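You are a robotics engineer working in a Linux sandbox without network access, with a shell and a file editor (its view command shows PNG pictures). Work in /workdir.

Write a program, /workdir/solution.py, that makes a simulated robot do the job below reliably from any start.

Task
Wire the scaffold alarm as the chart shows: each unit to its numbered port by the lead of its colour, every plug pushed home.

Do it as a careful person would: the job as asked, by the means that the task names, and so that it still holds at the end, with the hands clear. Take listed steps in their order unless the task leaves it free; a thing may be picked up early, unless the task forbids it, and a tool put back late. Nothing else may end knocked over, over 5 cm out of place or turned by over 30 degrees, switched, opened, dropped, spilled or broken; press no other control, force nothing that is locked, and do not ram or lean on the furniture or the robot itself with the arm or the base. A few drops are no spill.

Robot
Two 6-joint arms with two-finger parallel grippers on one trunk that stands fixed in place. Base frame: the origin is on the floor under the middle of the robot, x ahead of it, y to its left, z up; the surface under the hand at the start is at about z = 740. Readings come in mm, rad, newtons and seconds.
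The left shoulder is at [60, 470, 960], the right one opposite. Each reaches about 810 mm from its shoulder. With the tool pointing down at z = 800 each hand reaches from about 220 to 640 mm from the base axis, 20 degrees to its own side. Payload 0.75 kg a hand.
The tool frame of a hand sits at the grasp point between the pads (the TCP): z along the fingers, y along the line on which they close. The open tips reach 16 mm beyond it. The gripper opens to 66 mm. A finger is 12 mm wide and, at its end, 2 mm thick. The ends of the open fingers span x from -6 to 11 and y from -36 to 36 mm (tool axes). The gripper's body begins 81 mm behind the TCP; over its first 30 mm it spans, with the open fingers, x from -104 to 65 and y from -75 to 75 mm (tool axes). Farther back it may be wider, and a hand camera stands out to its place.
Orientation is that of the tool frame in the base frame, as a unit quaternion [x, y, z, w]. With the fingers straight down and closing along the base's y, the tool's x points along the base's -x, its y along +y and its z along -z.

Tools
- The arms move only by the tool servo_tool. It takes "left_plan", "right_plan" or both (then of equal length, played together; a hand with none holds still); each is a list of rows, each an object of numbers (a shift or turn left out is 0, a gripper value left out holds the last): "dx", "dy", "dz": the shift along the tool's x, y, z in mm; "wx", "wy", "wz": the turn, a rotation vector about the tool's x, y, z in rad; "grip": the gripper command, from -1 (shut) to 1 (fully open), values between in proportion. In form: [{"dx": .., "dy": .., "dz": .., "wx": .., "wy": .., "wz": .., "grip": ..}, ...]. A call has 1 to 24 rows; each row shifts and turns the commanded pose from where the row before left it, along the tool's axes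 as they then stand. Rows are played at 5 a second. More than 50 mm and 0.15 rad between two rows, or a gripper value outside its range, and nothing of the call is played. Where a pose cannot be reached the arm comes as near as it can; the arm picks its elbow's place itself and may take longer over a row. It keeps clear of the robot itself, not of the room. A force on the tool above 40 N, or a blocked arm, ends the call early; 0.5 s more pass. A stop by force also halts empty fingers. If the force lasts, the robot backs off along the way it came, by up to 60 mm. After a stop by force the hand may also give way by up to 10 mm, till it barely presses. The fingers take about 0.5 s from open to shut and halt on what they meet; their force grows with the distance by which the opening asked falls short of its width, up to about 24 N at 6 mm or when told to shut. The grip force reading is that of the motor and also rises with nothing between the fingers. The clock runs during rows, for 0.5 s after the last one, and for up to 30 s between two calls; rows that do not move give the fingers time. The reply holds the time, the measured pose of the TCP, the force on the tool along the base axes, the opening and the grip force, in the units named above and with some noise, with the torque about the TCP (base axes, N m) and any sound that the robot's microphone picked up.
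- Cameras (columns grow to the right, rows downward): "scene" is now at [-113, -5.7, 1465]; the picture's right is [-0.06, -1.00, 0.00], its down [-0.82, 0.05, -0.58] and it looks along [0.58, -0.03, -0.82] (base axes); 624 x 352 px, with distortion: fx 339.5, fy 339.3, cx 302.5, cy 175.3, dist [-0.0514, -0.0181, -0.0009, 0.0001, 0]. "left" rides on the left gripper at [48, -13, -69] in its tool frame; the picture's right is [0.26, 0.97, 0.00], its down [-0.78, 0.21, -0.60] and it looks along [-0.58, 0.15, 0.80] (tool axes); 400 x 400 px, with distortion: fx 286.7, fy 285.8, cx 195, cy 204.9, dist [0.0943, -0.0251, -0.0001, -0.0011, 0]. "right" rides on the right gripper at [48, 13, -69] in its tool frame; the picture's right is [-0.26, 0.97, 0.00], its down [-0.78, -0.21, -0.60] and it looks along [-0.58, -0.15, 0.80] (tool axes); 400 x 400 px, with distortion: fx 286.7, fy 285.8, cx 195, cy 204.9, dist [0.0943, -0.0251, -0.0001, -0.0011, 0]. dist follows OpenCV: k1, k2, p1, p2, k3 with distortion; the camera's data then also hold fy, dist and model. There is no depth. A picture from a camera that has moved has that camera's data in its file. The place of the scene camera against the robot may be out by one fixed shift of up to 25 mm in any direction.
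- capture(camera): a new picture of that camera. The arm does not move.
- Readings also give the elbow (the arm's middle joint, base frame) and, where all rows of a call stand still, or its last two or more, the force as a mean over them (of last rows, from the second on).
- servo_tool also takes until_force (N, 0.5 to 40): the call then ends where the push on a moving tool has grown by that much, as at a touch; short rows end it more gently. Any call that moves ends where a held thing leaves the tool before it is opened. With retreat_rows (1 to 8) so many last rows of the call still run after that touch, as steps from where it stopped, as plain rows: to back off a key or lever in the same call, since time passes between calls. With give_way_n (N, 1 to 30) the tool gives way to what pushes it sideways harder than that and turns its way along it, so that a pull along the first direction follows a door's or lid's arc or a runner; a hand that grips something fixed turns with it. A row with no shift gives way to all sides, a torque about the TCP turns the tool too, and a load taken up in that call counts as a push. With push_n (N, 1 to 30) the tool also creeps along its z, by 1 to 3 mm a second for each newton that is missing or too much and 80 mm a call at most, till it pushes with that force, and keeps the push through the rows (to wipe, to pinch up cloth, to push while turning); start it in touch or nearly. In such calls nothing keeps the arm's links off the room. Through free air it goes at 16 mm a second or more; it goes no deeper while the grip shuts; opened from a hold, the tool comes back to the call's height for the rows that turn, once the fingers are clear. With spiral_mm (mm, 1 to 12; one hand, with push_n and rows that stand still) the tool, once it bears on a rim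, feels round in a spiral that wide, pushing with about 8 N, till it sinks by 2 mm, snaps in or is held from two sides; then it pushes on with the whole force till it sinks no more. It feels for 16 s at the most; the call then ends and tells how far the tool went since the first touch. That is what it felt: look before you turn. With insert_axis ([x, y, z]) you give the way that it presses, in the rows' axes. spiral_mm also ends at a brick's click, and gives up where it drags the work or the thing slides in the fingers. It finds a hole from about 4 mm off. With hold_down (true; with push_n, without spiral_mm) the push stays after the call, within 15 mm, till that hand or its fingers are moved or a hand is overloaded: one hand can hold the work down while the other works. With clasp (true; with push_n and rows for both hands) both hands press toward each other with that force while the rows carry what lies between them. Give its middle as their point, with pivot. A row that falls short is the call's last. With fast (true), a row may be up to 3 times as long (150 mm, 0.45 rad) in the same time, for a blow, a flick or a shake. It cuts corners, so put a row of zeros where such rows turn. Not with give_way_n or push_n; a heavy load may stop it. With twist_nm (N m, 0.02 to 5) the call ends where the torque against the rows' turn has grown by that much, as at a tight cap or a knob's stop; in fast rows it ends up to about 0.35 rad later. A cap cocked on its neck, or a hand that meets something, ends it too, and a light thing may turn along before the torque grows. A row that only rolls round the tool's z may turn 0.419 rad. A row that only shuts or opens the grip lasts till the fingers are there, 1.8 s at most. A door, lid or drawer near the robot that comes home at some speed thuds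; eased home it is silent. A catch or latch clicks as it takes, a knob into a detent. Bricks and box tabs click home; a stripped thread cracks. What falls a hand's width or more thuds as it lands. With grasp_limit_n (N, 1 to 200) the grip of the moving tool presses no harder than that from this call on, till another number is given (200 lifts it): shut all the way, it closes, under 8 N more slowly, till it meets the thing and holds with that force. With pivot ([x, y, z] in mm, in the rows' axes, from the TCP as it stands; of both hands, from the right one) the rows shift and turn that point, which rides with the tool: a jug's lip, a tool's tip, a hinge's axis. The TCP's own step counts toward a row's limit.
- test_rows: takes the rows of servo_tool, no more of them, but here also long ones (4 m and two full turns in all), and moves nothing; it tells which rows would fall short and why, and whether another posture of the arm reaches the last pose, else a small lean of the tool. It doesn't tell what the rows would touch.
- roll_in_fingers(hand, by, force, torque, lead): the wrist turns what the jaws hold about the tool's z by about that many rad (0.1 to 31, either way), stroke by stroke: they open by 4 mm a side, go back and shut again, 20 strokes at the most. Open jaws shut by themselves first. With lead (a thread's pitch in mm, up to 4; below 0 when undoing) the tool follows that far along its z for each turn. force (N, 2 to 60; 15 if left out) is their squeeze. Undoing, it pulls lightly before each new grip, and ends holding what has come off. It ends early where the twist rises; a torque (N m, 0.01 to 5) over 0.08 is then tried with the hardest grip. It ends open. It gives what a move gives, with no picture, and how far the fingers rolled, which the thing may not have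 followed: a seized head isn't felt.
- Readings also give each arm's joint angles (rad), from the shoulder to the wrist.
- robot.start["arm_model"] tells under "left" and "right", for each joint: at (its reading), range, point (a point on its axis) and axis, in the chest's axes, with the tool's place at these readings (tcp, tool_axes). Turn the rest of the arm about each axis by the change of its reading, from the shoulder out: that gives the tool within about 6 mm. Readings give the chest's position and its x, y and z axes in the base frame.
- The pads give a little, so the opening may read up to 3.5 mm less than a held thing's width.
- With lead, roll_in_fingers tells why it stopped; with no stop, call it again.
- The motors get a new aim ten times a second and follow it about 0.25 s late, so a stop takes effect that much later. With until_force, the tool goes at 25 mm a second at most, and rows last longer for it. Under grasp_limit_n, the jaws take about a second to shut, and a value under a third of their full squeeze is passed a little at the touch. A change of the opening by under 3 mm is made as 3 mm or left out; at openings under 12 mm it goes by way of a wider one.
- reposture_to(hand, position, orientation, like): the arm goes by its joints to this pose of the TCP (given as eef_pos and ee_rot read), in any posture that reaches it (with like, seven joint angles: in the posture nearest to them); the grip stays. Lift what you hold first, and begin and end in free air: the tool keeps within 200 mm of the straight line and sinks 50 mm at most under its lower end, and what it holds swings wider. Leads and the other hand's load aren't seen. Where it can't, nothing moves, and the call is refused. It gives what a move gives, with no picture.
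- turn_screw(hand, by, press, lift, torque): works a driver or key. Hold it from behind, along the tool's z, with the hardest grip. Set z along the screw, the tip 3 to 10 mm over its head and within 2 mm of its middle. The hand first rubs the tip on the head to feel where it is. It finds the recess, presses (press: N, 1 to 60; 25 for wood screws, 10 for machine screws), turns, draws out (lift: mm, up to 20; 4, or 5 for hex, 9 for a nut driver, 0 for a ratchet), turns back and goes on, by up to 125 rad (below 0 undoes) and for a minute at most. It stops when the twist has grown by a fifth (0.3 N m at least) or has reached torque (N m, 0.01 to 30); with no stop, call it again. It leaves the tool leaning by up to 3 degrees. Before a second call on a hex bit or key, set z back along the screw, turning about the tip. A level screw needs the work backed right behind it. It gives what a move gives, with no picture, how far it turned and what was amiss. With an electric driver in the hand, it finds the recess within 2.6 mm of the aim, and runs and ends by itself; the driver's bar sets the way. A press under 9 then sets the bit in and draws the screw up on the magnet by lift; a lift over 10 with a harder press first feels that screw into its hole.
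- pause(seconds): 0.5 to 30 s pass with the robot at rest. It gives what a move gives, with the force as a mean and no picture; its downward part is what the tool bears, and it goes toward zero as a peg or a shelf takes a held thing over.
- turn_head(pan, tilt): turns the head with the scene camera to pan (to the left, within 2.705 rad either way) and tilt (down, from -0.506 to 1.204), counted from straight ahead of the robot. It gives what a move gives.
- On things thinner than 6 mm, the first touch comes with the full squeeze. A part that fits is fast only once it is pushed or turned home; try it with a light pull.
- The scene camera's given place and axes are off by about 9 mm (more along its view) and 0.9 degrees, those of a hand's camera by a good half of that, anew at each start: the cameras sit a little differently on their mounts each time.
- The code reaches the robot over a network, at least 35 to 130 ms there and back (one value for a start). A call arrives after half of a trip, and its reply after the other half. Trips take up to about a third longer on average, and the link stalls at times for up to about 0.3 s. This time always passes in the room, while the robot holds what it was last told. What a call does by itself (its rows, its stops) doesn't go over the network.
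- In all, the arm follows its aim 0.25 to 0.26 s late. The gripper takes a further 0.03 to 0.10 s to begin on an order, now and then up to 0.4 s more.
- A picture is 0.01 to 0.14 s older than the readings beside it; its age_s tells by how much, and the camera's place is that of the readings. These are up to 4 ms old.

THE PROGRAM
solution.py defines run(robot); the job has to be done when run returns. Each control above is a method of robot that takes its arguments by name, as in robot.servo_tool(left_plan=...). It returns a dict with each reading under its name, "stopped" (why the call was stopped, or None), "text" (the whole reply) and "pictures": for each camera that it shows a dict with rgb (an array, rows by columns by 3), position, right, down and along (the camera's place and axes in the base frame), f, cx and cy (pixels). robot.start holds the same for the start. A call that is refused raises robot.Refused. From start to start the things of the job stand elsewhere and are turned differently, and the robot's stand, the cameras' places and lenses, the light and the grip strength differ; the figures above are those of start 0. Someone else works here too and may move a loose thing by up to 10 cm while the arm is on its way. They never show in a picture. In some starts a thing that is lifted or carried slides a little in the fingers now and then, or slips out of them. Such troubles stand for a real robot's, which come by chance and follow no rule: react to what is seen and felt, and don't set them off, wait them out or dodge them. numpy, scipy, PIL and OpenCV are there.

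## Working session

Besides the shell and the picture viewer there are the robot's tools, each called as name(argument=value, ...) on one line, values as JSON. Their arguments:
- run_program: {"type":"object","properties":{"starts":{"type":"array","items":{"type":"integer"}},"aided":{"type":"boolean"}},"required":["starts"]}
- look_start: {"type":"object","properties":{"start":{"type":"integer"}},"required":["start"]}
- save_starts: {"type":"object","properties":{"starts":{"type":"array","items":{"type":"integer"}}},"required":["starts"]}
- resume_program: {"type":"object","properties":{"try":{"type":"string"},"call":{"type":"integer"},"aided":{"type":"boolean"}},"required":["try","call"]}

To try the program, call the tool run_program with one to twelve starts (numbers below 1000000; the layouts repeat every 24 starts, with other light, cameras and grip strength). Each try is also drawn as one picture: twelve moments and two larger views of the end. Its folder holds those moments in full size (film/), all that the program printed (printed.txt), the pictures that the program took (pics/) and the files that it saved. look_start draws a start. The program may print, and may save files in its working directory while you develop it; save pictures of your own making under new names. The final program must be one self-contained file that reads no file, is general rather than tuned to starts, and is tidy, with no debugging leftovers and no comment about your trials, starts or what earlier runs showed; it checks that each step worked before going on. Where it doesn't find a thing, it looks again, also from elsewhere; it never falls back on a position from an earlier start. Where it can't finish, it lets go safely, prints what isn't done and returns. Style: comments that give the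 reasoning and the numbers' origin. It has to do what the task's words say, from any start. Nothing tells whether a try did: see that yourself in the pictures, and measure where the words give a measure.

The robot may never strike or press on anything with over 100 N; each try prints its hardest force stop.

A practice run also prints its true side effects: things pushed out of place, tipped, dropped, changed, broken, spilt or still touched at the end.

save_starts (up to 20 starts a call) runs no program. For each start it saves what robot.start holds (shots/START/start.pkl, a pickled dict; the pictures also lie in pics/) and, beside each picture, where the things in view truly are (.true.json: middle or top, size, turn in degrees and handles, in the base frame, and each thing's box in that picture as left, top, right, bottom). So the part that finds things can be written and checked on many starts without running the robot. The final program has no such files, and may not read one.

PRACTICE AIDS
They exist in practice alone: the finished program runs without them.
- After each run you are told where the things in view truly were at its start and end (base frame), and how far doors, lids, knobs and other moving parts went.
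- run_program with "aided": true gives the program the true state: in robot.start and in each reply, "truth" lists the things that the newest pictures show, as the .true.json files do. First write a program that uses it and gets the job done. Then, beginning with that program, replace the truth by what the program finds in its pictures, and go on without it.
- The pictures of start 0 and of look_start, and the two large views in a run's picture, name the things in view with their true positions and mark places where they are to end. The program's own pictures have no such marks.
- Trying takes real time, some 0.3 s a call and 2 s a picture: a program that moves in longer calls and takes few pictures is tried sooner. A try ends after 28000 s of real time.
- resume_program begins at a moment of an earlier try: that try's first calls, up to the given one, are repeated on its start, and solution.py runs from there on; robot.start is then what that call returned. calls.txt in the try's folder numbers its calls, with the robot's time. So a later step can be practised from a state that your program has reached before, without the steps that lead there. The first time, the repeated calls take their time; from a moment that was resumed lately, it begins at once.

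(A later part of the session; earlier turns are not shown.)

```bash
cd /workdir; cat src/c_row.py; cat dev/base.py; cat dev/arm0.py
```

```text
# ---------------------------------------------------------------------------------------------
# The row of units, and calibration on its sockets

def row_paint(pitch):
    """Points spread over the row's front and the table before it, with the colour of each."""
    patches = [(0, y - UNIT_HALF, y + UNIT_HALF, BOARD_TOP, UNIT_BOX_TOP, UNIT_PAINT[name])
               for name, y in UNIT_Y.items()]
    patches += [(0, -HUB_HALF, HUB_HALF, BOARD_TOP, HUB_TOP, (210, 205, 195)),
                (-4, -BOARD_HALF, BOARD_HALF, 0, BOARD_TOP, (150, 115, 70)),
                (15, UNIT_Y["BEACON"] - 16, UNIT_Y["BEACON"] + 16, 74, 106, (230, 120, 15))]
    points, colours = [], []
    for x, y0, y1, z0, z1, colour in patches:
        spread = [np.linspace(a, b, 2 * max(1, round((b - a) / pitch)) + 1)[1::2] for a, b in ((y0, y1), (z0, z1))]
        points.append(grid([x], *spread))
        colours.append(np.tile(colour, (len(points[-1]), 1)))
    points.append(grid([-14, -28], np.arange(-BOARD_HALF, BOARD_HALF, 2 * pitch), [0]))
    colours.append(np.full((len(points[-1]), 3), 150))
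    return np.vstack(points), np.vstack(colours)


def paint_match(view, pitch, blur):
    """A function that rates placings of row_paint's points by correlating their colours with the
    picture's.  Logarithms with each channel's mean taken off ignore exposure and colour cast."""
    points, colours = row_paint(pitch)
    wanted = np.log(colours + 20.0).astype(np.float32)
    image = np.log(cv2.GaussianBlur(view.rgb, (0, 0), blur) + 20)

    def match(placed):
        pixels = view.pixels(placed)
        weight = sample(view.clear, pixels)[..., None]
        count = weight.sum(1, keepdims=True) + 1e-3
        seen = sample(image, pixels)
        seen = (seen - (seen * weight).sum(1, keepdims=True) / count) * weight
        model = (wanted - (wanted * weight).sum(1, keepdims=True) / count) * weight
        agreement = (seen * model).sum((1, 2)) / np.sqrt((seen ** 2).sum((1, 2)) * (model ** 2).sum((1, 2)) + 1e-3)
        # A handful of points can match anything.
        return agreement * (count / (count + 0.05 * len(points))).ravel()

    return points, match


def find_row(view, table_z):
    """The row's x, y and yaw in the base frame from a head-camera picture, and how well it fits."""
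    def rate(points, match):
        def score(tries):
            origins = np.column_stack([tries[:, :2], np.full(len(tries), table_z)])
            return match(points @ frame(tries[:, 2]).transpose(0, 2, 1) + origins[:, None])
        return score

    # Anywhere within the arms' reach, and facing the robot.
    tries = grid(np.arange(340, 780, 16), np.arange(-272, 273, 16), np.arange(-0.36, 0.37, 0.06))
    coarse = rate(*paint_match(view, 22, 2.5))
    values = np.concatenate([coarse(part) for part in np.array_split(tries, 12)])
    return climb(rate(*paint_match(view, 9, 1.0)), tries[values.argmax()], [10, 10, 0.03])


def align_row(view):
    """Shift and turn a hand's view till the row's paint matches it; gives how well it then does.
    The spreads allow for the errors of the head camera (35 mm) and of the wrist (6 degrees)."""
    def moves(tries):
        return Rotation.from_rotvec(tries[:, 3:]).as_matrix(), view.place + tries[:, :3]

    best = np.zeros(6)
    doubt = np.array([25, 25, 15, 0.06, 0.06, 0.06])
    for pitch, blur, spread, count in ((13, 6.0, doubt, 1500), (6, 2.0, doubt / 5, 300)):
        points, match = paint_match(view, pitch, blur)

        def score(tries):
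            turns, places = moves(tries)
            return match((points - places[:, None]) @ turns + view.place) - 0.004 * ((tries / doubt) ** 2).sum(1)

        best, quality = climb(score, best, spread, 8, count)
    turns, places = moves(best[None])
    view.place, view.axes = places[0], turns[0] @ view.axes
    return quality


def socket_response(view, socket, reach, step=0.4):
    """How much each point of the face within reach of a socket looks like one: a hole 6.5 mm
    wide that is darker than every quarter of the ring round it."""
    half, rim = int(reach / step), int(5.6 / step)
    offsets = np.arange(-half - rim, half + rim + 1) * step
    pixels = view.pixels((socket + grid([0], offsets, offsets)).reshape(len(offsets), -1, 3))
    grey = sample(view.rgb.mean(2), pixels)
    a, b = np.meshgrid(*[np.arange(-rim, rim + 1) * step] * 2)
    radius = np.hypot(a, b)
    ring = (radius > 3.7) & (radius < 5.5)

    def mean(image, kernel):
        return cv2.filter2D(image, -1, np.float32(kernel / kernel.sum()))[rim:-rim, rim:-rim]

    hole = mean(grey, radius < 2.8)
    quarters = np.array([mean(grey, ring & (np.abs(across) <= along))
                         for along, across in ((a, b), (-a, b), (b, a), (-b, a))])
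    around = (quarters.min(0) + quarters.mean(0)) / 2
    response = (around - hole) / (around + hole + 20)
    return np.where((quarters.min(0) > hole) & (mean(sample(view.clear, pixels), radius < 5.5) > 0.97), response, 0)


def find_sockets(view, names, reach, step=0.4):
    """The pixels of those named sockets that show.  One shift, of up to reach, is sought for all
    of them together, so that a digit or a letter can't pass for a hole."""
    responses = {}
    for name in names:
        way = SOCKETS[name] - view.place
        distance = np.linalg.norm(way)
        pixel = view.pixels(SOCKETS[name])
        # Farther off or more aslant, a hole is under 3 pixels wide.
        if way[0] / distance ** 2 > 1 / 550 and way[0] > 0.4 * distance and np.all((pixel > 0) & (pixel < view.size)):
            responses[name] = socket_response(view, SOCKETS[name], reach, step)
    if not responses:
        return {}
    slack = np.ones((2 * int(2.5 / step) + 1,) * 2, np.uint8)
    total = sum(cv2.dilate(r, slack) + 0.3 * r for r in responses.values())
    near = np.zeros(total.shape, np.uint8)
    near[np.unravel_index(total.argmax(), total.shape)] = 1
    near = cv2.dilate(near, slack, iterations=2)
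    found = {}
    for name, response in responses.items():
        i, j = np.unravel_index((response * near).argmax(), response.shape)
        patch = response[max(i - 1, 0):i + 2, max(j - 1, 0):j + 2]
        if patch.shape == (3, 3) and patch.min() > 0 and patch.max() == patch[1, 1] > 0.17:
            # The top of a parabola through the peak and its neighbours.
            fine = [(line[2] - line[0]) / (2 * (2 * line[1] - line[0] - line[2]) + 1e-9) for line in (patch[:, 1], patch[1])]
            shift = (np.array([i, j]) + fine - len(response) // 2) * step
            found[name] = view.pixels(SOCKETS[name] + np.r_[0, shift])
    return found


class Calibration:
    """The row's place in the base frame and, for each arm, the constant errors of its six joint
    readings and of its camera's mount: fitted together to all sightings of sockets so far."""

    # The task's figures: the wrist is out by degrees, the big joints by millimetres at the hand,
    # a hand camera by 5 mm and half a degree.
    ARM_DOUBT = [0.015] * 3 + [0.035] * 3 + [4.0] * 3 + [0.006] * 3
    DOUBT = np.array([30.0, 30.0, 2.0, 0.03] + ARM_DOUBT + ARM_DOUBT)

    def __init__(self, table_z):
        self.prior = np.zeros(len(self.DOUBT))
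        self.prior[2] = table_z
        self.values = self.prior.copy()
        self.sightings = []

    def set_row(self, x, y, yaw):
        self.prior[[0, 1, 3]] = self.values[[0, 1, 3]] = x, y, yaw

    def site(self):
        return self.values[:3], turn(Z * self.values[3])

    def of(self, arm):
        """The joint errors and the camera's shift and turn of one arm."""
        own = self.values[4 + 12 * arm.index:][:12]
        return own[:6], own[6:9], own[9:]

    def add(self, arm, joints, view, sockets):
        if sockets:
            local = view.rays(list(sockets.values())) @ view.axes
            self.sightings.append((arm, joints, np.array([SOCKETS[name] for name in sockets]), local[:, :2]))
            for _ in range(6):
                if self.improve() < 0.01:
                    break

    def improve(self):
        """One Gauss-Newton step; a sighting is good to about 0.4 pixels, 0.0014 rad."""
        normal = np.diag(self.DOUBT ** -2.0)
        slope = normal @ (self.values - self.prior)
        origin, site = self.site()
        misses = []
        for arm, joints, points, seen in self.sightings:
            place, axes, jacobian = arm.chain.forward(joints + self.of(arm)[0], jacobian=True)
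            eye, view = arm.camera_on(place, axes)
            levers = points @ site.T
            world = levers + origin
            local = (world - eye) @ view
            # How each point moves against the camera, in base axes, with each unknown.
            motion = np.zeros((len(points), len(self.values), 3))
            first = 4 + 12 * arm.index
            motion[:, :3] = np.eye(3)
            motion[:, 3] = np.cross(Z, levers)
            motion[:, first:first + 6] = -jacobian[:3].T - np.cross(jacobian[3:].T, (world - place)[:, None])
            motion[:, first + 6:first + 9] = -axes.T
            motion[:, first + 9:first + 12] = -np.cross(axes.T, (world - eye)[:, None])
            motion = motion @ view
            flat = local[:, :2] / local[:, 2:]
            rates = (motion[..., :2] - motion[..., 2:] * flat[:, None]) / local[:, 2, None, None] / 0.0014
            miss = (flat - seen) / 0.0014
            # Outliers count less, judged against their own picture: a new one may be far off as a whole.
            size = np.linalg.norm(miss, axis=1)
            weight = 1 / np.maximum(1, size / 1.5) / np.maximum(1, size / (3 * np.median(size) + 3))
            normal += np.einsum("n,nai,nbi->ab", weight, rates, rates)
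            slope += np.einsum("n,nai,ni->a", weight, rates, miss)
            misses.append(size)
        step = np.linalg.solve(normal, slope)
        self.values -= step
        self.miss = 0.4 * np.median(np.concatenate(misses))
        return np.abs(step / self.DOUBT).max()

import numpy as np, cv2, pickle, time
from scipy.spatial.transform import Rotation as Rot
np.set_printoptions(precision=2, suppress=True, linewidth=160)
def Kd(c):
    return np.array([[c['f'],0,c['cx']],[0,c['fy'],c['cy']],[0,0,1.]]), np.array(c['dist'],float)
def camR(c):
    return np.array([c['right'],c['down'],c['along']],float).T
def rays(c,uv):
    K,d=Kd(c)
    n=cv2.undistortPoints(np.array(uv,float).reshape(-1,1,2),K,d).reshape(-1,2)
    return np.c_[n,np.ones(len(n))]@camR(c).T
def onz(c,uv,z):
    r=rays(c,uv); p=np.array(c['position'],float)
    return p+r*((z-p[2])/r[:,2])[:,None]
def proj(c,P):
    K,d=Kd(c)
    q=(np.array(P,float).reshape(-1,3)-c['position'])@camR(c)
    return cv2.projectPoints(q,np.zeros(3),np.zeros(3),K,d)[0].reshape(-1,2)
def down(yaw=0.,tilt=0.):
    # fingers down, leaning forward by tilt, heading yaw
    R0=np.diag([-1.,1,-1])
    return Rot.from_euler('z',yaw).as_matrix()@Rot.from_euler('y',-tilt).as_matrix()@R0
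def pose(r,h):
    return np.array(r[h+'_eef_pos'],float), Rot.from_quat(r[h+'_ee_rot']).as_matrix()
def rows_between(p0,R0,p1,R1,step=40.,turn=0.13,nmin=1,grip=None):
    w=Rot.from_matrix(R0.T@R1).as_rotvec()
    n=max(nmin,int(np.ceil(np.linalg.norm(p1-p0)/step)),int(np.ceil(np.linalg.norm(w)/turn)))
    rows=[];R=R0
    for i in range(n):
        d=R.T@((p1-p0)/n)
        row=dict(dx=float(d[0]),dy=float(d[1]),dz=float(d[2]),wx=float(w[0]/n),wy=float(w[1]/n),wz=float(w[2]/n))
        if grip is not None: row['grip']=grip
        rows.append(row)
        R=R@Rot.from_rotvec(w/n).as_matrix()
    return rows
J6=[0,1,3,4,5,6]
class Kin:
    def __init__(s,m,chest):
        s.at=np.array(m['at'])[J6]; s.pt=np.array(m['point'])[J6]+chest; s.ax=np.array(m['axis'])[J6]
        s.ax/=np.linalg.norm(s.ax,axis=1)[:,None]
        s.rng=np.array(m['range'])[J6]
        s.p=np.array(m['tcp'])+chest; s.R=Rot.from_matrix(np.array(m['tool_axes']).T).as_matrix()
    def fk(s,q,jac=False):
        R=np.eye(3);t=np.zeros(3);A=[];P=[]
        for i in range(6):
            A.append(R@s.ax[i]);P.append(R@s.pt[i]+t)
            Ri=cv2.Rodrigues(s.ax[i]*(q[i]-s.at[i]))[0]
            t=R@(s.pt[i]-Ri@s.pt[i])+t; R=R@Ri
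        p=R@s.p+t
        if not jac: return p,R@s.R
        A=np.array(A);P=np.array(P)
        return p,R@s.R,np.r_[np.cross(A,p-P).T,A.T]
    def ik(s,p,R,q):
        q=np.array(q,float)
        for _ in range(40):
            p0,R0,J=s.fk(q,True)
            e=np.r_[p-p0,cv2.Rodrigues(R@R0.T)[0].ravel()]
            d=np.linalg.solve(J,e)
            q+=d*min(1,0.3/max(np.abs(d).max(),1e-9))
            if np.abs(d).max()<1e-6: break
        return q
def ori(yaw,tilt,roll=0):
    return Rot.from_euler('ZXY',[yaw,roll,-tilt],degrees=True).as_matrix()@np.diag([-1.,1,-1])
def rv(R): return cv2.Rodrigues(R)[0].ravel()
def ex(w): return cv2.Rodrigues(np.array(w,float))[0]
LOG=[]
class Arm:
    def __init__(s,robot,side):
        s.robot=robot;s.side=side;st=robot.start
        s.kin=Kin(st['arm_model'][side],np.array(st['chest position']))
        s.off=np.zeros(6);s.read(st);s.qc=s.q.copy();s.cmd=s.kin.fk(s.q)
        s.lo=np.array([-4,-14,-12,-10,-8,-6])/1e3;s.hi=np.array([4,24,12,6,8,8])/1e3
    def read(s,r):
        s.r=r;q=np.array(r[s.side+'_joint angles'])[J6];p,R=pose(r,s.side)
        p0,R0,J=s.kin.fk(q,True)
        A=np.r_[np.eye(6)/0.6e-3,J[:3]/0.15,J[3:]/1e-3];b=np.r_[np.zeros(6),(p-p0)/0.15,rv(R@R0.T)/1e-3]
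        s.q=q+np.linalg.lstsq(A,b,rcond=None)[0]
    def pose(s): return s.kin.fk(s.q+s.off)
    def send(s,qs,grip=None,**k):
        rows=[];p0,R0=s.cmd
        for q in qs:
            p,R=s.kin.fk(q);rows+=rows_between(p0,R0,p,R,48,0.145,grip=grip);p0,R0=p,R
        q0=s.q.copy()
        while rows:
            r=s.robot.servo_tool(**{s.side+'_plan':rows[:24]},**k);rows=rows[24:]
            if r['stopped']: print('STOP',r['stopped']);break
        s.cmd=(p0,R0);s.qc=qs[-1].copy();s.read(r);r['qc']=s.qc;r['q']=s.q;LOG.append(r)
        for l in r['text'].split('\n'):
            if not l.startswith(('t:','left_','right_','chest','head','left joints','right joints','stops so')): print('   >>',l)
        return r
    def learn(s,dirn):
        lag=s.q-s.qc
        s.lo=np.where(dirn>0,0.3*s.lo+0.7*lag,np.minimum(s.lo,lag));s.hi=np.where(dirn<0,0.3*s.hi+0.7*lag,np.maximum(s.hi,lag))
    def move(s,p,R,speed=30,grip=None,learn=True,**k):
        p=np.array(p,float);p0,R0=s.pose();w=rv(R0.T@R)
        n=int(np.ceil(1.5*max(np.linalg.norm(p-p0)/speed,np.linalg.norm(w)/0.12)))+1
        q=s.q+s.off;lag=s.q-s.qc;qs=[];dirn=np.zeros(6);ref=q.copy()
        for t in (1-np.cos(np.pi*np.arange(1,n+1)/n))/2:
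            q=s.kin.ik(p0+(p-p0)*t,R0@ex(w*t),q)
            mv=np.abs(q-ref)>1e-3;dirn=np.where(mv,np.sign(q-ref),dirn);ref=np.where(mv,q,ref)
            lag=np.where(dirn>0,s.lo,np.where(dirn<0,s.hi,lag));qs.append(q-s.off-lag)
        q0=s.q.copy();r=s.send(qs,grip,**k)
        if learn: s.learn(dirn*(np.abs(s.q-q0)>1.5e-3))
        return r
    def settle(s,p,R,tol=0.5,n=5,tag=''):
        out=[]
        for i in range(n+1):
            pm,Rm=s.pose();e=np.linalg.norm(pm-p);out.append((pm-p).round(1).tolist())
            if e<tol or i==n: break
            s.move(p,R,speed=10)
        print(tag,out,np.degrees(rv(Rm@R.T)).round(1))
    def grip(s,g,n=3,**k): return s.send([s.qc]*n,grip=g,**k)
    def cap(s,cam=None):
        r=s.robot.capture(camera=cam or s.side);r['read']=s.r;r['q']=s.q;r['hand']=s.side;LOG.append(r);return r
```

```bash
cd /workdir; cat dev/e5.py; cat dev/mont.py; ls runs/004_start9 runs/004_start9/pics | head -120 | tr '\n' ' '
```

```text
def run(robot):
    LOG.append(robot.start)
    L=Arm(robot,'left');Rr=Arm(robot,'right')
    L.off=np.array([7,1,5,-1,-42,7])/1e3;Rr.off=np.array([-13,1,2,33,-18,-7])/1e3
    Rr.move([300,-400,1000],ori(0,0))
    up=np.array([0,0,1.]);x=np.array([1.,0,0])
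    try:
        for L,C,hd,sy,tilt,mode in ((L,(430,381,741.3),84,253.9,25,'spiral'),(Rr,(329,-427,741.3),-96,-190.75,25,'ff'),(L,(268,396,741.3),92,318.6,25,'push')):
            h=L.side;print('=====',mode)
            C=np.array(C,float);R=ori(hd,tilt);a=np.array([np.cos(np.radians(hd)),np.sin(np.radians(hd)),0])
            P=C+up*0.5-R@[6,0,16]
            P=P+a*(a@(C-a*0-(P+R@[2,0,10])))
            L.move(P+up*80,R,grip=0.0);L.move(P+up*25,R)
            for z in (14,7,3,0,-3): L.move(P+up*z,R,speed=8,learn=z>1);print('at',L.pose()[0]-P,L.r[h+'_contact_force'])
            L.cap()
            r=L.grip(-1,5);print('width',r[h+'_gripper_width'],r[h+'_finger_force']);L.cap()
            pg,Rg=L.pose();pin=Rg.T@(C+up*6.5+a*22-pg);pin[1]=0;print('pin in tool',pin)
            L.move(P+up*35,R,speed=10)
            R2=ori(0,tilt);S=np.array([504+sy*0.004,sy,775.25])
            L.move(S-x*45-R2@pin,R2)
            def tip():
                p,Rm=L.pose();return p+Rm@pin-S
            def show(t): print('   ',t,tip().round(1),np.degrees(rv(L.pose()[1]@R2.T)).round(1),(L.r[h+'_contact_force']-F0).round(),((L.q-L.qc)*1e3).round())
            T=S+up*0.5
            for d in (22,12,6,2):
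                L.move(T-x*d-R2@pin,R2,speed=8);F0=np.array(L.r[h+'_contact_force']);show(d)
            L.cap()
            ax=[float(v) for v in L.cmd[1].T@x]
            if mode=='spiral':
                L.send([L.qc]*3,push_n=25,spiral_mm=4,insert_axis=ax);show('spiral');L.cap()
            elif mode=='push':
                try: L.send([L.qc]*15,push_n=25,insert_axis=ax)
                except robot.Refused as e: print(e)
                show('push');L.cap()
            else:
                q0=L.qc.copy();qd0=L.kin.ik(T-x*2-R2@pin,R2,L.q);K=np.array([140,200,300,110,190,60.])
                for d,F in ((2,0),(4,3),(5,7),(6,11),(7,15),(8,19),(9,23),(9,27)):
                    qd=L.kin.ik(T+x*d-R2@pin,R2,L.q);p,Rm,J=L.kin.fk(qd,True)
                    tau=J.T@np.r_[x*F,np.cross(Rm@pin,x*F)/1e0]*1e-3 if False else (J[:3].T@(x*F)+J[3:].T@np.cross(Rm@pin,x*F))/1e3
                    r=L.send([q0+qd-qd0+tau/K]);show((d,F))
                    if r['stopped']: break
                L.cap()
            p,Rm=L.pose()
            r=robot.reposture_to(hand=h,position=L.r[h+'_eef_pos'],orientation=L.r[h+'_ee_rot']);print([l for l in r['text'].split('\n') if not l.startswith(('left','right','chest','head'))]);L.cmd=pose(L.r,h);L.qc=L.q.copy();L.read(r);show('relaxed')
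            L.grip(-0.3);L.cap()
            L.move(p+[-25,0,30],Rm,speed=10);L.grip(1);L.cap()
            L.move(p+[-60,0,70],Rm)
    finally:
        pickle.dump(LOG,open('log.pkl','wb'))
import sys,cv2,numpy as np
def mont(files,cols,out,scale=1,flip=True):
    ims=[]
    for f in files:
        im=cv2.imread(f) if isinstance(f,str) else f
        if flip and im.shape[0]==im.shape[1]: im=im[::-1,::-1].copy()
        if scale!=1: im=cv2.resize(im,None,fx=scale,fy=scale,interpolation=cv2.INTER_CUBIC if scale>1 else cv2.INTER_AREA)
        if isinstance(f,str): cv2.putText(im,f.split('/')[-1][:-4],(2,12),0,0.45,(0,255,255),1)
        ims.append(im)
    H=max(i.shape[0] for i in ims);W=max(i.shape[1] for i in ims)
    rows=(len(ims)+cols-1)//cols
    M=np.zeros((rows*H,cols*W,3),np.uint8)
    for k,i in enumerate(ims): M[k//cols*H:k//cols*H+i.shape[0],k%cols*W:k%cols*W+i.shape[1]]=i
    cv2.imwrite(out,M)
if __name__=='__main__':
    mont(sys.argv[4:],int(sys.argv[2]),sys.argv[1],float(sys.argv[3]))
runs/004_start9: calls.txt film film.png log.pkl pics printed.txt sfm.pkl sfm2.pkl solution.py  runs/004_start9/pics: 000_left.json 000_left.png 000_right.json 000_right.png 000_scene.json 000_scene.png 005_left.json 005_left.png 007_left.json 007_left.png 009_left.json 009_left.png 011_left.json 011_left.png 013_left.json 013_left.png 016_left.json 016_left.png 018_left.json 018_left.png 020_left.json 020_left.png 022_left.json 022_left.png 025_left.json 025_left.png 027_left.json 027_left.png 029_left.json 029_left.png 032_left.json 032_left.png 034_left.json 034_left.png 036_left.json 036_left.png 038_left.json 038_left.png 041_left.json 041_left.png 043_left.json 043_left.png 046_left.json 046_left.png 049_left.json 049_left.png 053_left.json 053_left.png 056_left.json 056_left.png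 060_left.json 060_left.png 147_right.json 147_right.png 149_right.json 149_right.png 151_right.json 151_right.png 153_right.json 153_right.png 156_right.json 156_right.png 158_right.json 158_right.png 160_right.json 160_right.png 162_right.json 162_right.png 164_right.json 164_right.png 167_right.json 167_right.png 169_right.json 169_right.png 171_right.json 171_right.png 173_right.json 173_right.png 176_right.json 176_right.png 178_right.json 178_right.png 180_right.json 180_right.png 182_right.json 182_right.png 185_right.json 185_right.png 188_right.json 188_right.png 191_right.json 191_right.png 194_right.json 194_right.png 198_right.json 198_right.png 201_right.json 201_right.png 
```

View /workdir/start0/pics/000_scene.png

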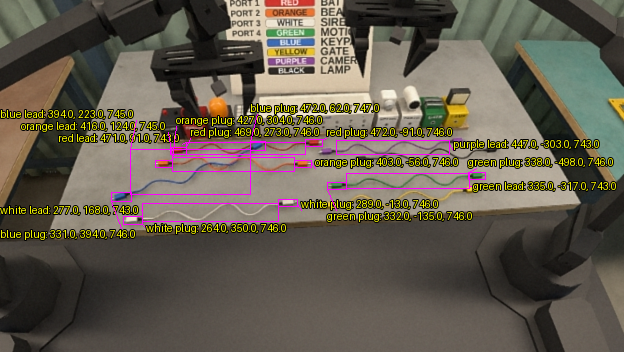

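```bash
cd /workdir; python3 dev/mont.py m1.png 4 1 $(ls runs/004_start9/pics/0[0-4]*_left.png | sed -n 2,13p); python3 - <<'E'
import pickle,numpy as np,sys
sys.path.insert(0,'dev')
np.set_printoptions(precision=1,suppress=True,linewidth=150)
V,X=pickle.load(open('runs/004_start9/sfm2.pkl','rb'))
for i,v in enumerate(V): print(i,v['h'],v['pw'],v['Rw'][:,2].round(2).tolist(),list(v.keys()) if i==0 else '')
E
```

```text
0 left [339.8 381.7 904.1] [0.84, 0.13, -0.52] ['c', 'h', 'read', 'uv', 'n', 'p', 'R', 'cnt', 'mp', 'mR', 'q', 'tau', 'e', 'pw', 'Rw']
1 left [337.4 316.6 870.9] [0.83, 0.12, -0.54] 
2 left [343.8 244.6 862.3] [0.83, 0.11, -0.54] 
3 left [321.8 184.6 915.6] [0.72, 0.14, -0.68] 
4 left [344.3 111.5 850.5] [0.9, 0.13, -0.41] 
5 left [343.6  53.8 851.2] [0.9, -0.03, -0.43] 
6 left [338.1  -6.5 844.6] [0.93, -0.04, -0.36] 
7 left [310.5   3.4 898.8] [0.82, -0.11, -0.56] 
8 left [314.5  73.7 903.1] [0.79, -0.3, -0.54] 
9 left [341.2 244.4 905.5] [0.56, -0.64, -0.53] 
10 left [373.6 313.5 892.4] [0.19, -0.87, -0.46] 
11 left [330.7 384.4 910.5] [0.7, -0.48, -0.53] 
12 left [335.5 288.1 934.1] [0.62, 0.12, -0.77] 
13 left [338.6 144.7 920.7] [0.55, 0.6, -0.57] 
14 left [367.5 125.3 894. ] [0.19, 0.84, -0.51] 
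15 left [341.6  41.5 919.5] [0.5, 0.66, -0.57] 
16 left [273.9 179.5 999.1] [0.73, 0.13, -0.68] 
17 left [ 277.2  332.9 1000.8] [0.73, 0.13, -0.67] 
18 right [ 339.  -387.6  910.8] [0.82, -0.15, -0.55] 
19 right [ 336.9 -319.7  876.3] [0.81, -0.15, -0.56] 
20 right [ 350.1 -249.4  866.4] [0.81, -0.15, -0.57] 
21 right [ 328.3 -190.5  923.9] [0.68, -0.15, -0.71] 
22 right [ 350.5 -119.9  854.9] [0.88, -0.16, -0.44] 
23 right [352.1 -66.7 854.3] [0.89, -0.01, -0.45] 
24 right [351.1  -7.2 848. ] [0.92, -0.0, -0.38] 
25 right [319.7 -12.5 905.7] [0.8, 0.09, -0.59] 
26 right [323.9 -78.1 911.3] [0.77, 0.27, -0.57] 
27 right [ 344.3 -242.2  913.9] [0.55, 0.63, -0.55] 
28 right [ 331.9 -384.9  918.7] [0.69, 0.48, -0.54] 
29 right [ 339.6 -289.4  940.8] [0.58, -0.13, -0.81] 
30 right [ 340.  -151.5  923. ] [0.51, -0.62, -0.59] 
31 right [ 367.9 -132.5  898.7] [0.14, -0.84, -0.52] 
32 right [345.3 -48.1 924.8] [0.45, -0.67, -0.59] 
33 right [ 279.6 -184.2 1008.9] [0.69, -0.14, -0.71] 
34 right [ 280.4 -336.6 1010.1] [0.7, -0.13, -0.7] 
```

View /workdir/m1.png

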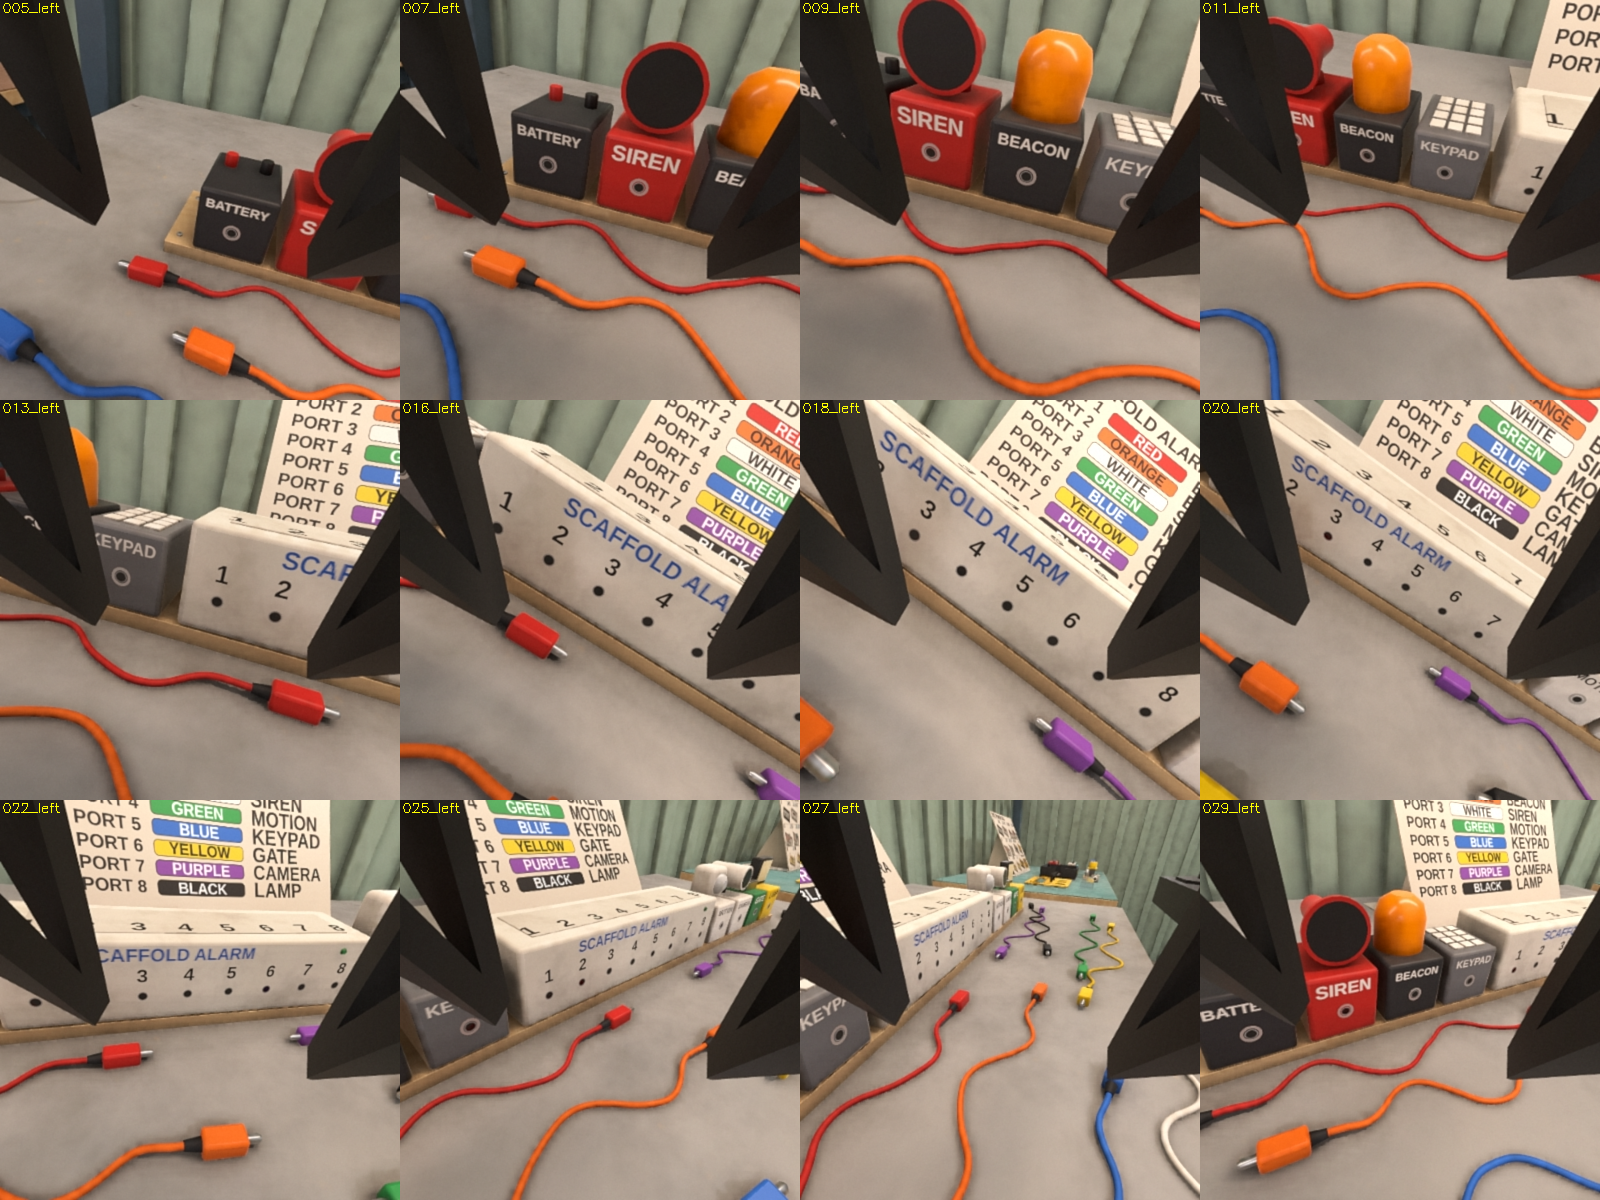

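```bash
cd /workdir; python3 - <<'E'
import pickle,numpy as np
np.set_printoptions(precision=4,suppress=True,linewidth=150)
for s in (9,2):
    st=pickle.load(open(f'shots/{s}/start.pkl','rb'))
    print(st.keys()); print(st['chest position'],st['chest axes'])
    for h in ('left','right'):
        m=st['arm_model'][h]
        for k,v in m.items(): print(h,k,v)
        print(st[h+'_eef_pos'],st[h+'_joint angles'])
E
cat runs/007_start9/printed.txt | head -70; cat runs/007_start9/calls.txt | head -20
```

```text
dict_keys(['stopped', 'text', 't', 'left_eef_pos', 'left_ee_rot', 'left_contact_force', 'left_ft_torque', 'left_gripper_width', 'left_finger_force', 'left_joint angles', 'left_elbow', 'right_eef_pos', 'right_ee_rot', 'right_contact_force', 'right_ft_torque', 'right_gripper_width', 'right_finger_force', 'right_joint angles', 'right_elbow', 'chest position', 'chest axes', 'head pan, tilt', 'pictures', 'arm_model'])
[0.1, 0.2, 960.1] [[1.0, 0.0, 0.0], [0.0, 1.0, 0.0], [0.0, 0.0, 1.0]]
left at [0.74264, 0.27053, 0.0, 1.43867, -0.00052, 1.44443, 0.74107]
left range [[-3.05433, 3.05433], [-1.81514, 1.22173], [0.0, 0.0], [0.03491, 3.10669], [-3.05433, 3.05433], [-1.8326, 2.19911], [-3.05433, 3.05433]]
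left point [[60.0, 470.0, -48.0], [60.0, 470.0, 0.0], [60.0, 470.0, 0.0], [161.3, 377.0, 273.2], [307.3, 243.0, 245.6], [380.2, 176.1, 231.7], [379.3, 177.0, 127.0]]
left axis [[0.0, 0.0, -1.0], [0.6762, 0.7367, 0.0], [0.0, 0.0, 0.0], [0.6762, 0.7367, 0.0], [-0.7296, 0.6697, 0.1381], [0.6763, 0.7367, 0.0005], [0.0087, -0.0086, 0.9999]]
left slides [False, False, False, False, False, False, False]
left tcp [378.6, 177.8, 32.0]
left tool_axes [[-1.0, 0.0008, 0.0079], [0.0008, 1.0, 0.0086], [-0.0079, 0.0086, -0.9999]]
[378.6, 177.8, 991.8] [0.742, 0.271, 0.0, 1.438, 0.0, 1.445, 0.742]
right at [0.89274, 0.22113, 0.0, 1.34006, 0.0, 1.59331, 0.89117]
right range [[-3.05433, 3.05433], [-1.81514, 1.22173], [0.0, 0.0], [0.03491, 3.10669], [-3.05433, 3.05433], [-1.8326, 2.19911], [-3.05433, 3.05433]]
right point [[60.0, -470.0, -48.0], [60.0, -470.0, 0.0], [60.0, -470.0, 0.0], [137.7, -373.5, 279.6], [263.2, -217.8, 281.6], [325.9, -139.9, 282.6], [325.1, -140.9, 177.8]]
right axis [[0.0, 0.0, 1.0], [-0.7788, 0.6273, 0.0], [0.0, 0.0, 0.0], [-0.7788, 0.6273, 0.0], [0.6273, 0.7787, 0.0097], [-0.7788, 0.6273, 0.0001], [-0.0081, -0.0099, -0.9999]]
right slides [False, False, False, False, False, False, False]
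right tcp [324.4, -141.9, 82.8]
right tool_axes [[-1.0, -0.0008, 0.0073], [-0.0008, 1.0, -0.0099], [-0.0073, -0.0099, -0.9999]]
[324.3, -141.9, 1042.8] [0.892, 0.222, 0.0, 1.34, 0.0, 1.593, 0.892]
dict_keys(['stopped', 'text', 't', 'left_eef_pos', 'left_ee_rot', 'left_contact_force', 'left_ft_torque', 'left_gripper_width', 'left_finger_force', 'left_joint angles', 'left_elbow', 'right_eef_pos', 'right_ee_rot', 'right_contact_force', 'right_ft_torque', 'right_gripper_width', 'right_finger_force', 'right_joint angles', 'right_elbow', 'chest position', 'chest axes', 'head pan, tilt', 'pictures', 'arm_model'])
[-0.0, 0.1, 960.1] [[1.0, 0.0, 0.0], [0.0, 1.0, 0.0], [0.0, 0.0, 1.0]]
left at [1.04266, 0.18658, 0.0, 1.22819, 0.00087, 1.74079, 1.04074]
left range [[-3.05433, 3.05433], [-1.81514, 1.22173], [0.0, 0.0], [0.03491, 3.10669], [-3.05433, 3.05433], [-1.8326, 2.19911], [-3.05433, 3.05433]]
left point [[60.0, 470.0, -48.1], [60.0, 470.0, 0.0], [60.0, 470.0, 0.0], [117.5, 371.4, 283.7], [217.1, 200.7, 314.8], [266.8, 115.4, 330.4], [266.0, 116.6, 225.7]]
left axis [[0.0, 0.0, -1.0], [0.8638, 0.5039, 0.0], [0.0, 0.0, 0.0], [0.8638, 0.5039, 0.0], [-0.4977, 0.8533, -0.1555], [0.8638, 0.5038, -0.0008], [0.0078, -0.0116, 0.9999]]
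left slides [False, False, False, False, False, False, False]
left tcp [265.4, 117.7, 130.7]
left tool_axes [[-1.0, 0.0014, 0.007], [0.0014, 0.9999, 0.0116], [-0.007, 0.0116, -0.9999]]
[265.4, 117.7, 1090.8] [1.042, 0.187, 0.0, 1.229, 0.0, 1.74, 1.04]
right at [1.04615, 0.2063, 0.0, 1.28125, 0.0007, 1.66539, 1.04336]
right range [[-3.05433, 3.05433], [-1.81514, 1.22173], [0.0, 0.0], [0.03491, 3.10669], [-3.05433, 3.05433], [-1.8326, 2.19911], [-3.05433, 3.05433]]
right point [[60.0, -470.0, -48.0], [60.0, -470.0, 0.0], [60.0, -470.0, 0.0], [120.0, -366.4, 281.4], [219.8, -193.9, 298.1], [269.7, -107.6, 306.4], [269.1, -108.6, 201.6]]
right axis [[0.0, 0.0, 1.0], [-0.8655, 0.5009, 0.0], [0.0, 0.0, 0.0], [-0.8655, 0.5009, 0.0], [0.4992, 0.8625, 0.0831], [-0.8655, 0.5009, 0.0006], [-0.0063, -0.0096, -0.9999]]
right slides [False, False, False, False, False, False, False]
right tcp [268.6, -109.5, 106.6]
right tool_axes [[-1.0, -0.0021, 0.0055], [-0.0021, 1.0, -0.0096], [-0.0055, -0.0096, -0.9999]]
[268.8, -109.4, 1066.5] [1.045, 0.206, 0.0, 1.281, 0.0, 1.665, 1.044]
===== spiral
at [ 1.09  0.5  13.33] [1.3, 0.1, 4.0]
at [ 0.88 -1.64  8.12] [-6.9, 3.7, 4.8]
at [-0.65 -1.86  2.34] [1.7, -0.8, 4.2]
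at [ 0.15 -1.   -0.86] [2.2, -1.3, 3.4]
at [ 0.66 -0.99 -1.22] [-10.2, 3.2, 9.5]
width 11.9 31.1
pin in tool [-18.37   0.    19.18]
    22 [-22.3  -0.9  -0.1] [ 0.3  0.  -0.1] [0. 0. 0.] [  5. -10.   4.   1.  -2.   6.]
    12 [-12.1  -0.5   1.5] [ 0.1 -0.  -0.3] [0. 0. 0.] [  4. -13.   5.   5.  -2.  -2.]
    6 [-5.7  0.5  0.8] [-0.  0.  0.] [0. 0. 0.] [  2. -14.   5.   7.  -3.  -3.]
    2 [-1.9 -0.   0.1] [-0.1 -0.   0. ] [0. 0. 0.] [  2. -12.   5.   5.  -5.  -0.]
STOP stopped in row 3 (left hand): the force on the tool passed its limit at 40 N (the readings are from after the stop); the commanded pose is now the measured one
   >> the left tool went since the first touch: [7.4, 0.0, -0.1]
   >> heard: snap
   >> stops so far: 1, the hardest at 40 N
   >> stopped in row 3 (left hand): the force on the tool passed its limit at 40 N (the readings are from after the stop); the commanded pose is now the measured one
    spiral [ 8.3  0.1 -1. ] [1.4 2.9 0.5] [ 6. -3.  2.] [ -12.   22.  -85.  135.   88. -147.]
['t: 37.9', 'stops so far: 1, the hardest at 40 N']
    relaxed [ 8.2  0.3 -0.8] [1.5 2.9 0.6] [ 5. -4.  6.] [ 0. -0. -0. -1.  2.  2.]
   >> stops so far: 1, the hardest at 40 N
   >> stops so far: 1, the hardest at 40 N
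   >> stops so far: 1, the hardest at 40 N
   >> stops so far: 1, the hardest at 40 N
===== ff
   >> stops so far: 1, the hardest at 40 N
   >> stops so far: 1, the hardest at 40 N
   >> stops so far: 1, the hardest at 40 N
at [ 0.38 -0.91 14.06] [3.1, 3.1, 4.8]
   >> stops so far: 1, the hardest at 40 N
at [-0.21  1.27  6.95] [-7.3, -3.8, 4.1]
   >> stops so far: 1, the hardest at 40 N
at [-0.1  -0.06  3.87] [0.7, 0.2, 3.3]
   >> stops so far: 1, the hardest at 40 N
at [-0.99  0.17 -0.3 ] [0.2, 0.6, 5.2]
   >> stops so far: 1, the hardest at 40 N
at [-0.57 -0.04 -0.34] [-1.1, 2.0, 15.8]
   >> stops so far: 1, the hardest at 40 N
width 11.9 31.2
pin in tool [-17.5    0.    20.05]
   >> stops so far: 1, the hardest at 40 N
   >> stops so far: 1, the hardest at 40 N
   >> stops so far: 1, the hardest at 40 N
    22 [-21.4  -0.3   0.9] [ 0.1  0.2 -0.1] [0. 0. 0.] [ -3.  -4.   1.  16.  -9. -13.]
   >> stops so far: 1, the hardest at 40 N
    12 [-12.6  -0.1  -1.1] [ 0.1  0.2 -0.1] [0. 0. 0.] [ -3.  -1.   3.  14. -12.  -9.]
   >> stops so far: 1, the hardest at 40 N
    6 [-6.1 -1.7  0.4] [-0.3  0.1 -0.1] [0. 0. 0.] [ -4.  -3.   4.  12.  -7. -10.]
   >> stops so far: 1, the hardest at 40 N
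    2 [-2.2  0.9  1.9] [0.  0.1 0. ] [0. 0. 0.] [ -3.  -4.   0.  21.  -2. -18.]
   >> stops so far: 1, the hardest at 40 N
    (2, 0) [ 0.2 -0.3  0.4] [-0.   0.3 -0.1] [-2. -1.  0.] [ -2.  -5.   6.  20.  -3. -13.]
   >> stops so far: 1, the hardest at 40 N
    (4, 3) [ 2.1 -0.1  0.6] [-0.1  0.4 -0.1] [-1.  4. -0.] [  4.  -2.   7.  25.   1. -17.]
   >> stops so far: 1, the hardest at 40 N
    (5, 7) [3.6 0.1 0.4] [-0.   0.4 -0.2] [-7.  0. -1.] [ 11.   2.   8.  31.   4. -17.]
   >> stops so far: 1, the hardest at 40 N
    (6, 11) [ 6.  -0.1  0.4] [-0.2  0.4  0.1] [-9.  2. -3.] [ 17.   7.  10.  34.   5. -26.]
   >> heard: snap
   >> stops so far: 1, the hardest at 40 N
    (7, 15) [8.2 0.  0.4] [-0.   0.3 -0. ] [-10.   4.  -5.] [ 23.  12.  10.  38.   5. -25.]
   >> stops so far: 1, the hardest at 40 N
    (8, 19) [ 8.6 -0.1  0.2] [ 0.   0.4 -0.3] [-19.  -0.  -2.] [ 32.  15.  14.  42.  10. -20.]
   >> stops so far: 1, the hardest at 40 N
    (9, 23) [ 8.7 -0.1  0.1] [-0.   0.4 -0.3] [-24.   1.  -2.] [ 41.  16.  21.  46.  12. -20.]
   >> stops so far: 1, the hardest at 40 N
    (9, 27) [8.8 0.1 0.1] [-0.   0.5 -0.2] [-28.   1.  -4.] [ 49.  19.  24.  51.  14. -23.]
['t: 78.5', 'stops so far: 1, the hardest at 40 N']
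    relaxed [ 8.7 -0.4  0.3] [-0.1  0.5 -0.2] [5. 6. 8.] [ 0. -1.  1. -2.  2.  1.]
   >> stops so far: 1, the hardest at 40 N
1 3.6 s servo_tool
2 8.1 s servo_tool
3 9.5 s servo_tool
4 10.9 s servo_tool
5 12.0 s servo_tool
6 13.3 s servo_tool
7 14.3 s servo_tool
8 15.2 s servo_tool
9 15.3 s capture
10 17.1 s servo_tool
11 17.1 s capture
12 19.1 s servo_tool
13 23.7 s servo_tool
14 25.4 s servo_tool
15 26.6 s servo_tool
16 27.8 s servo_tool
17 28.7 s servo_tool
18 28.8 s capture
19 37.1 s servo_tool
20 37.1 s capture
```

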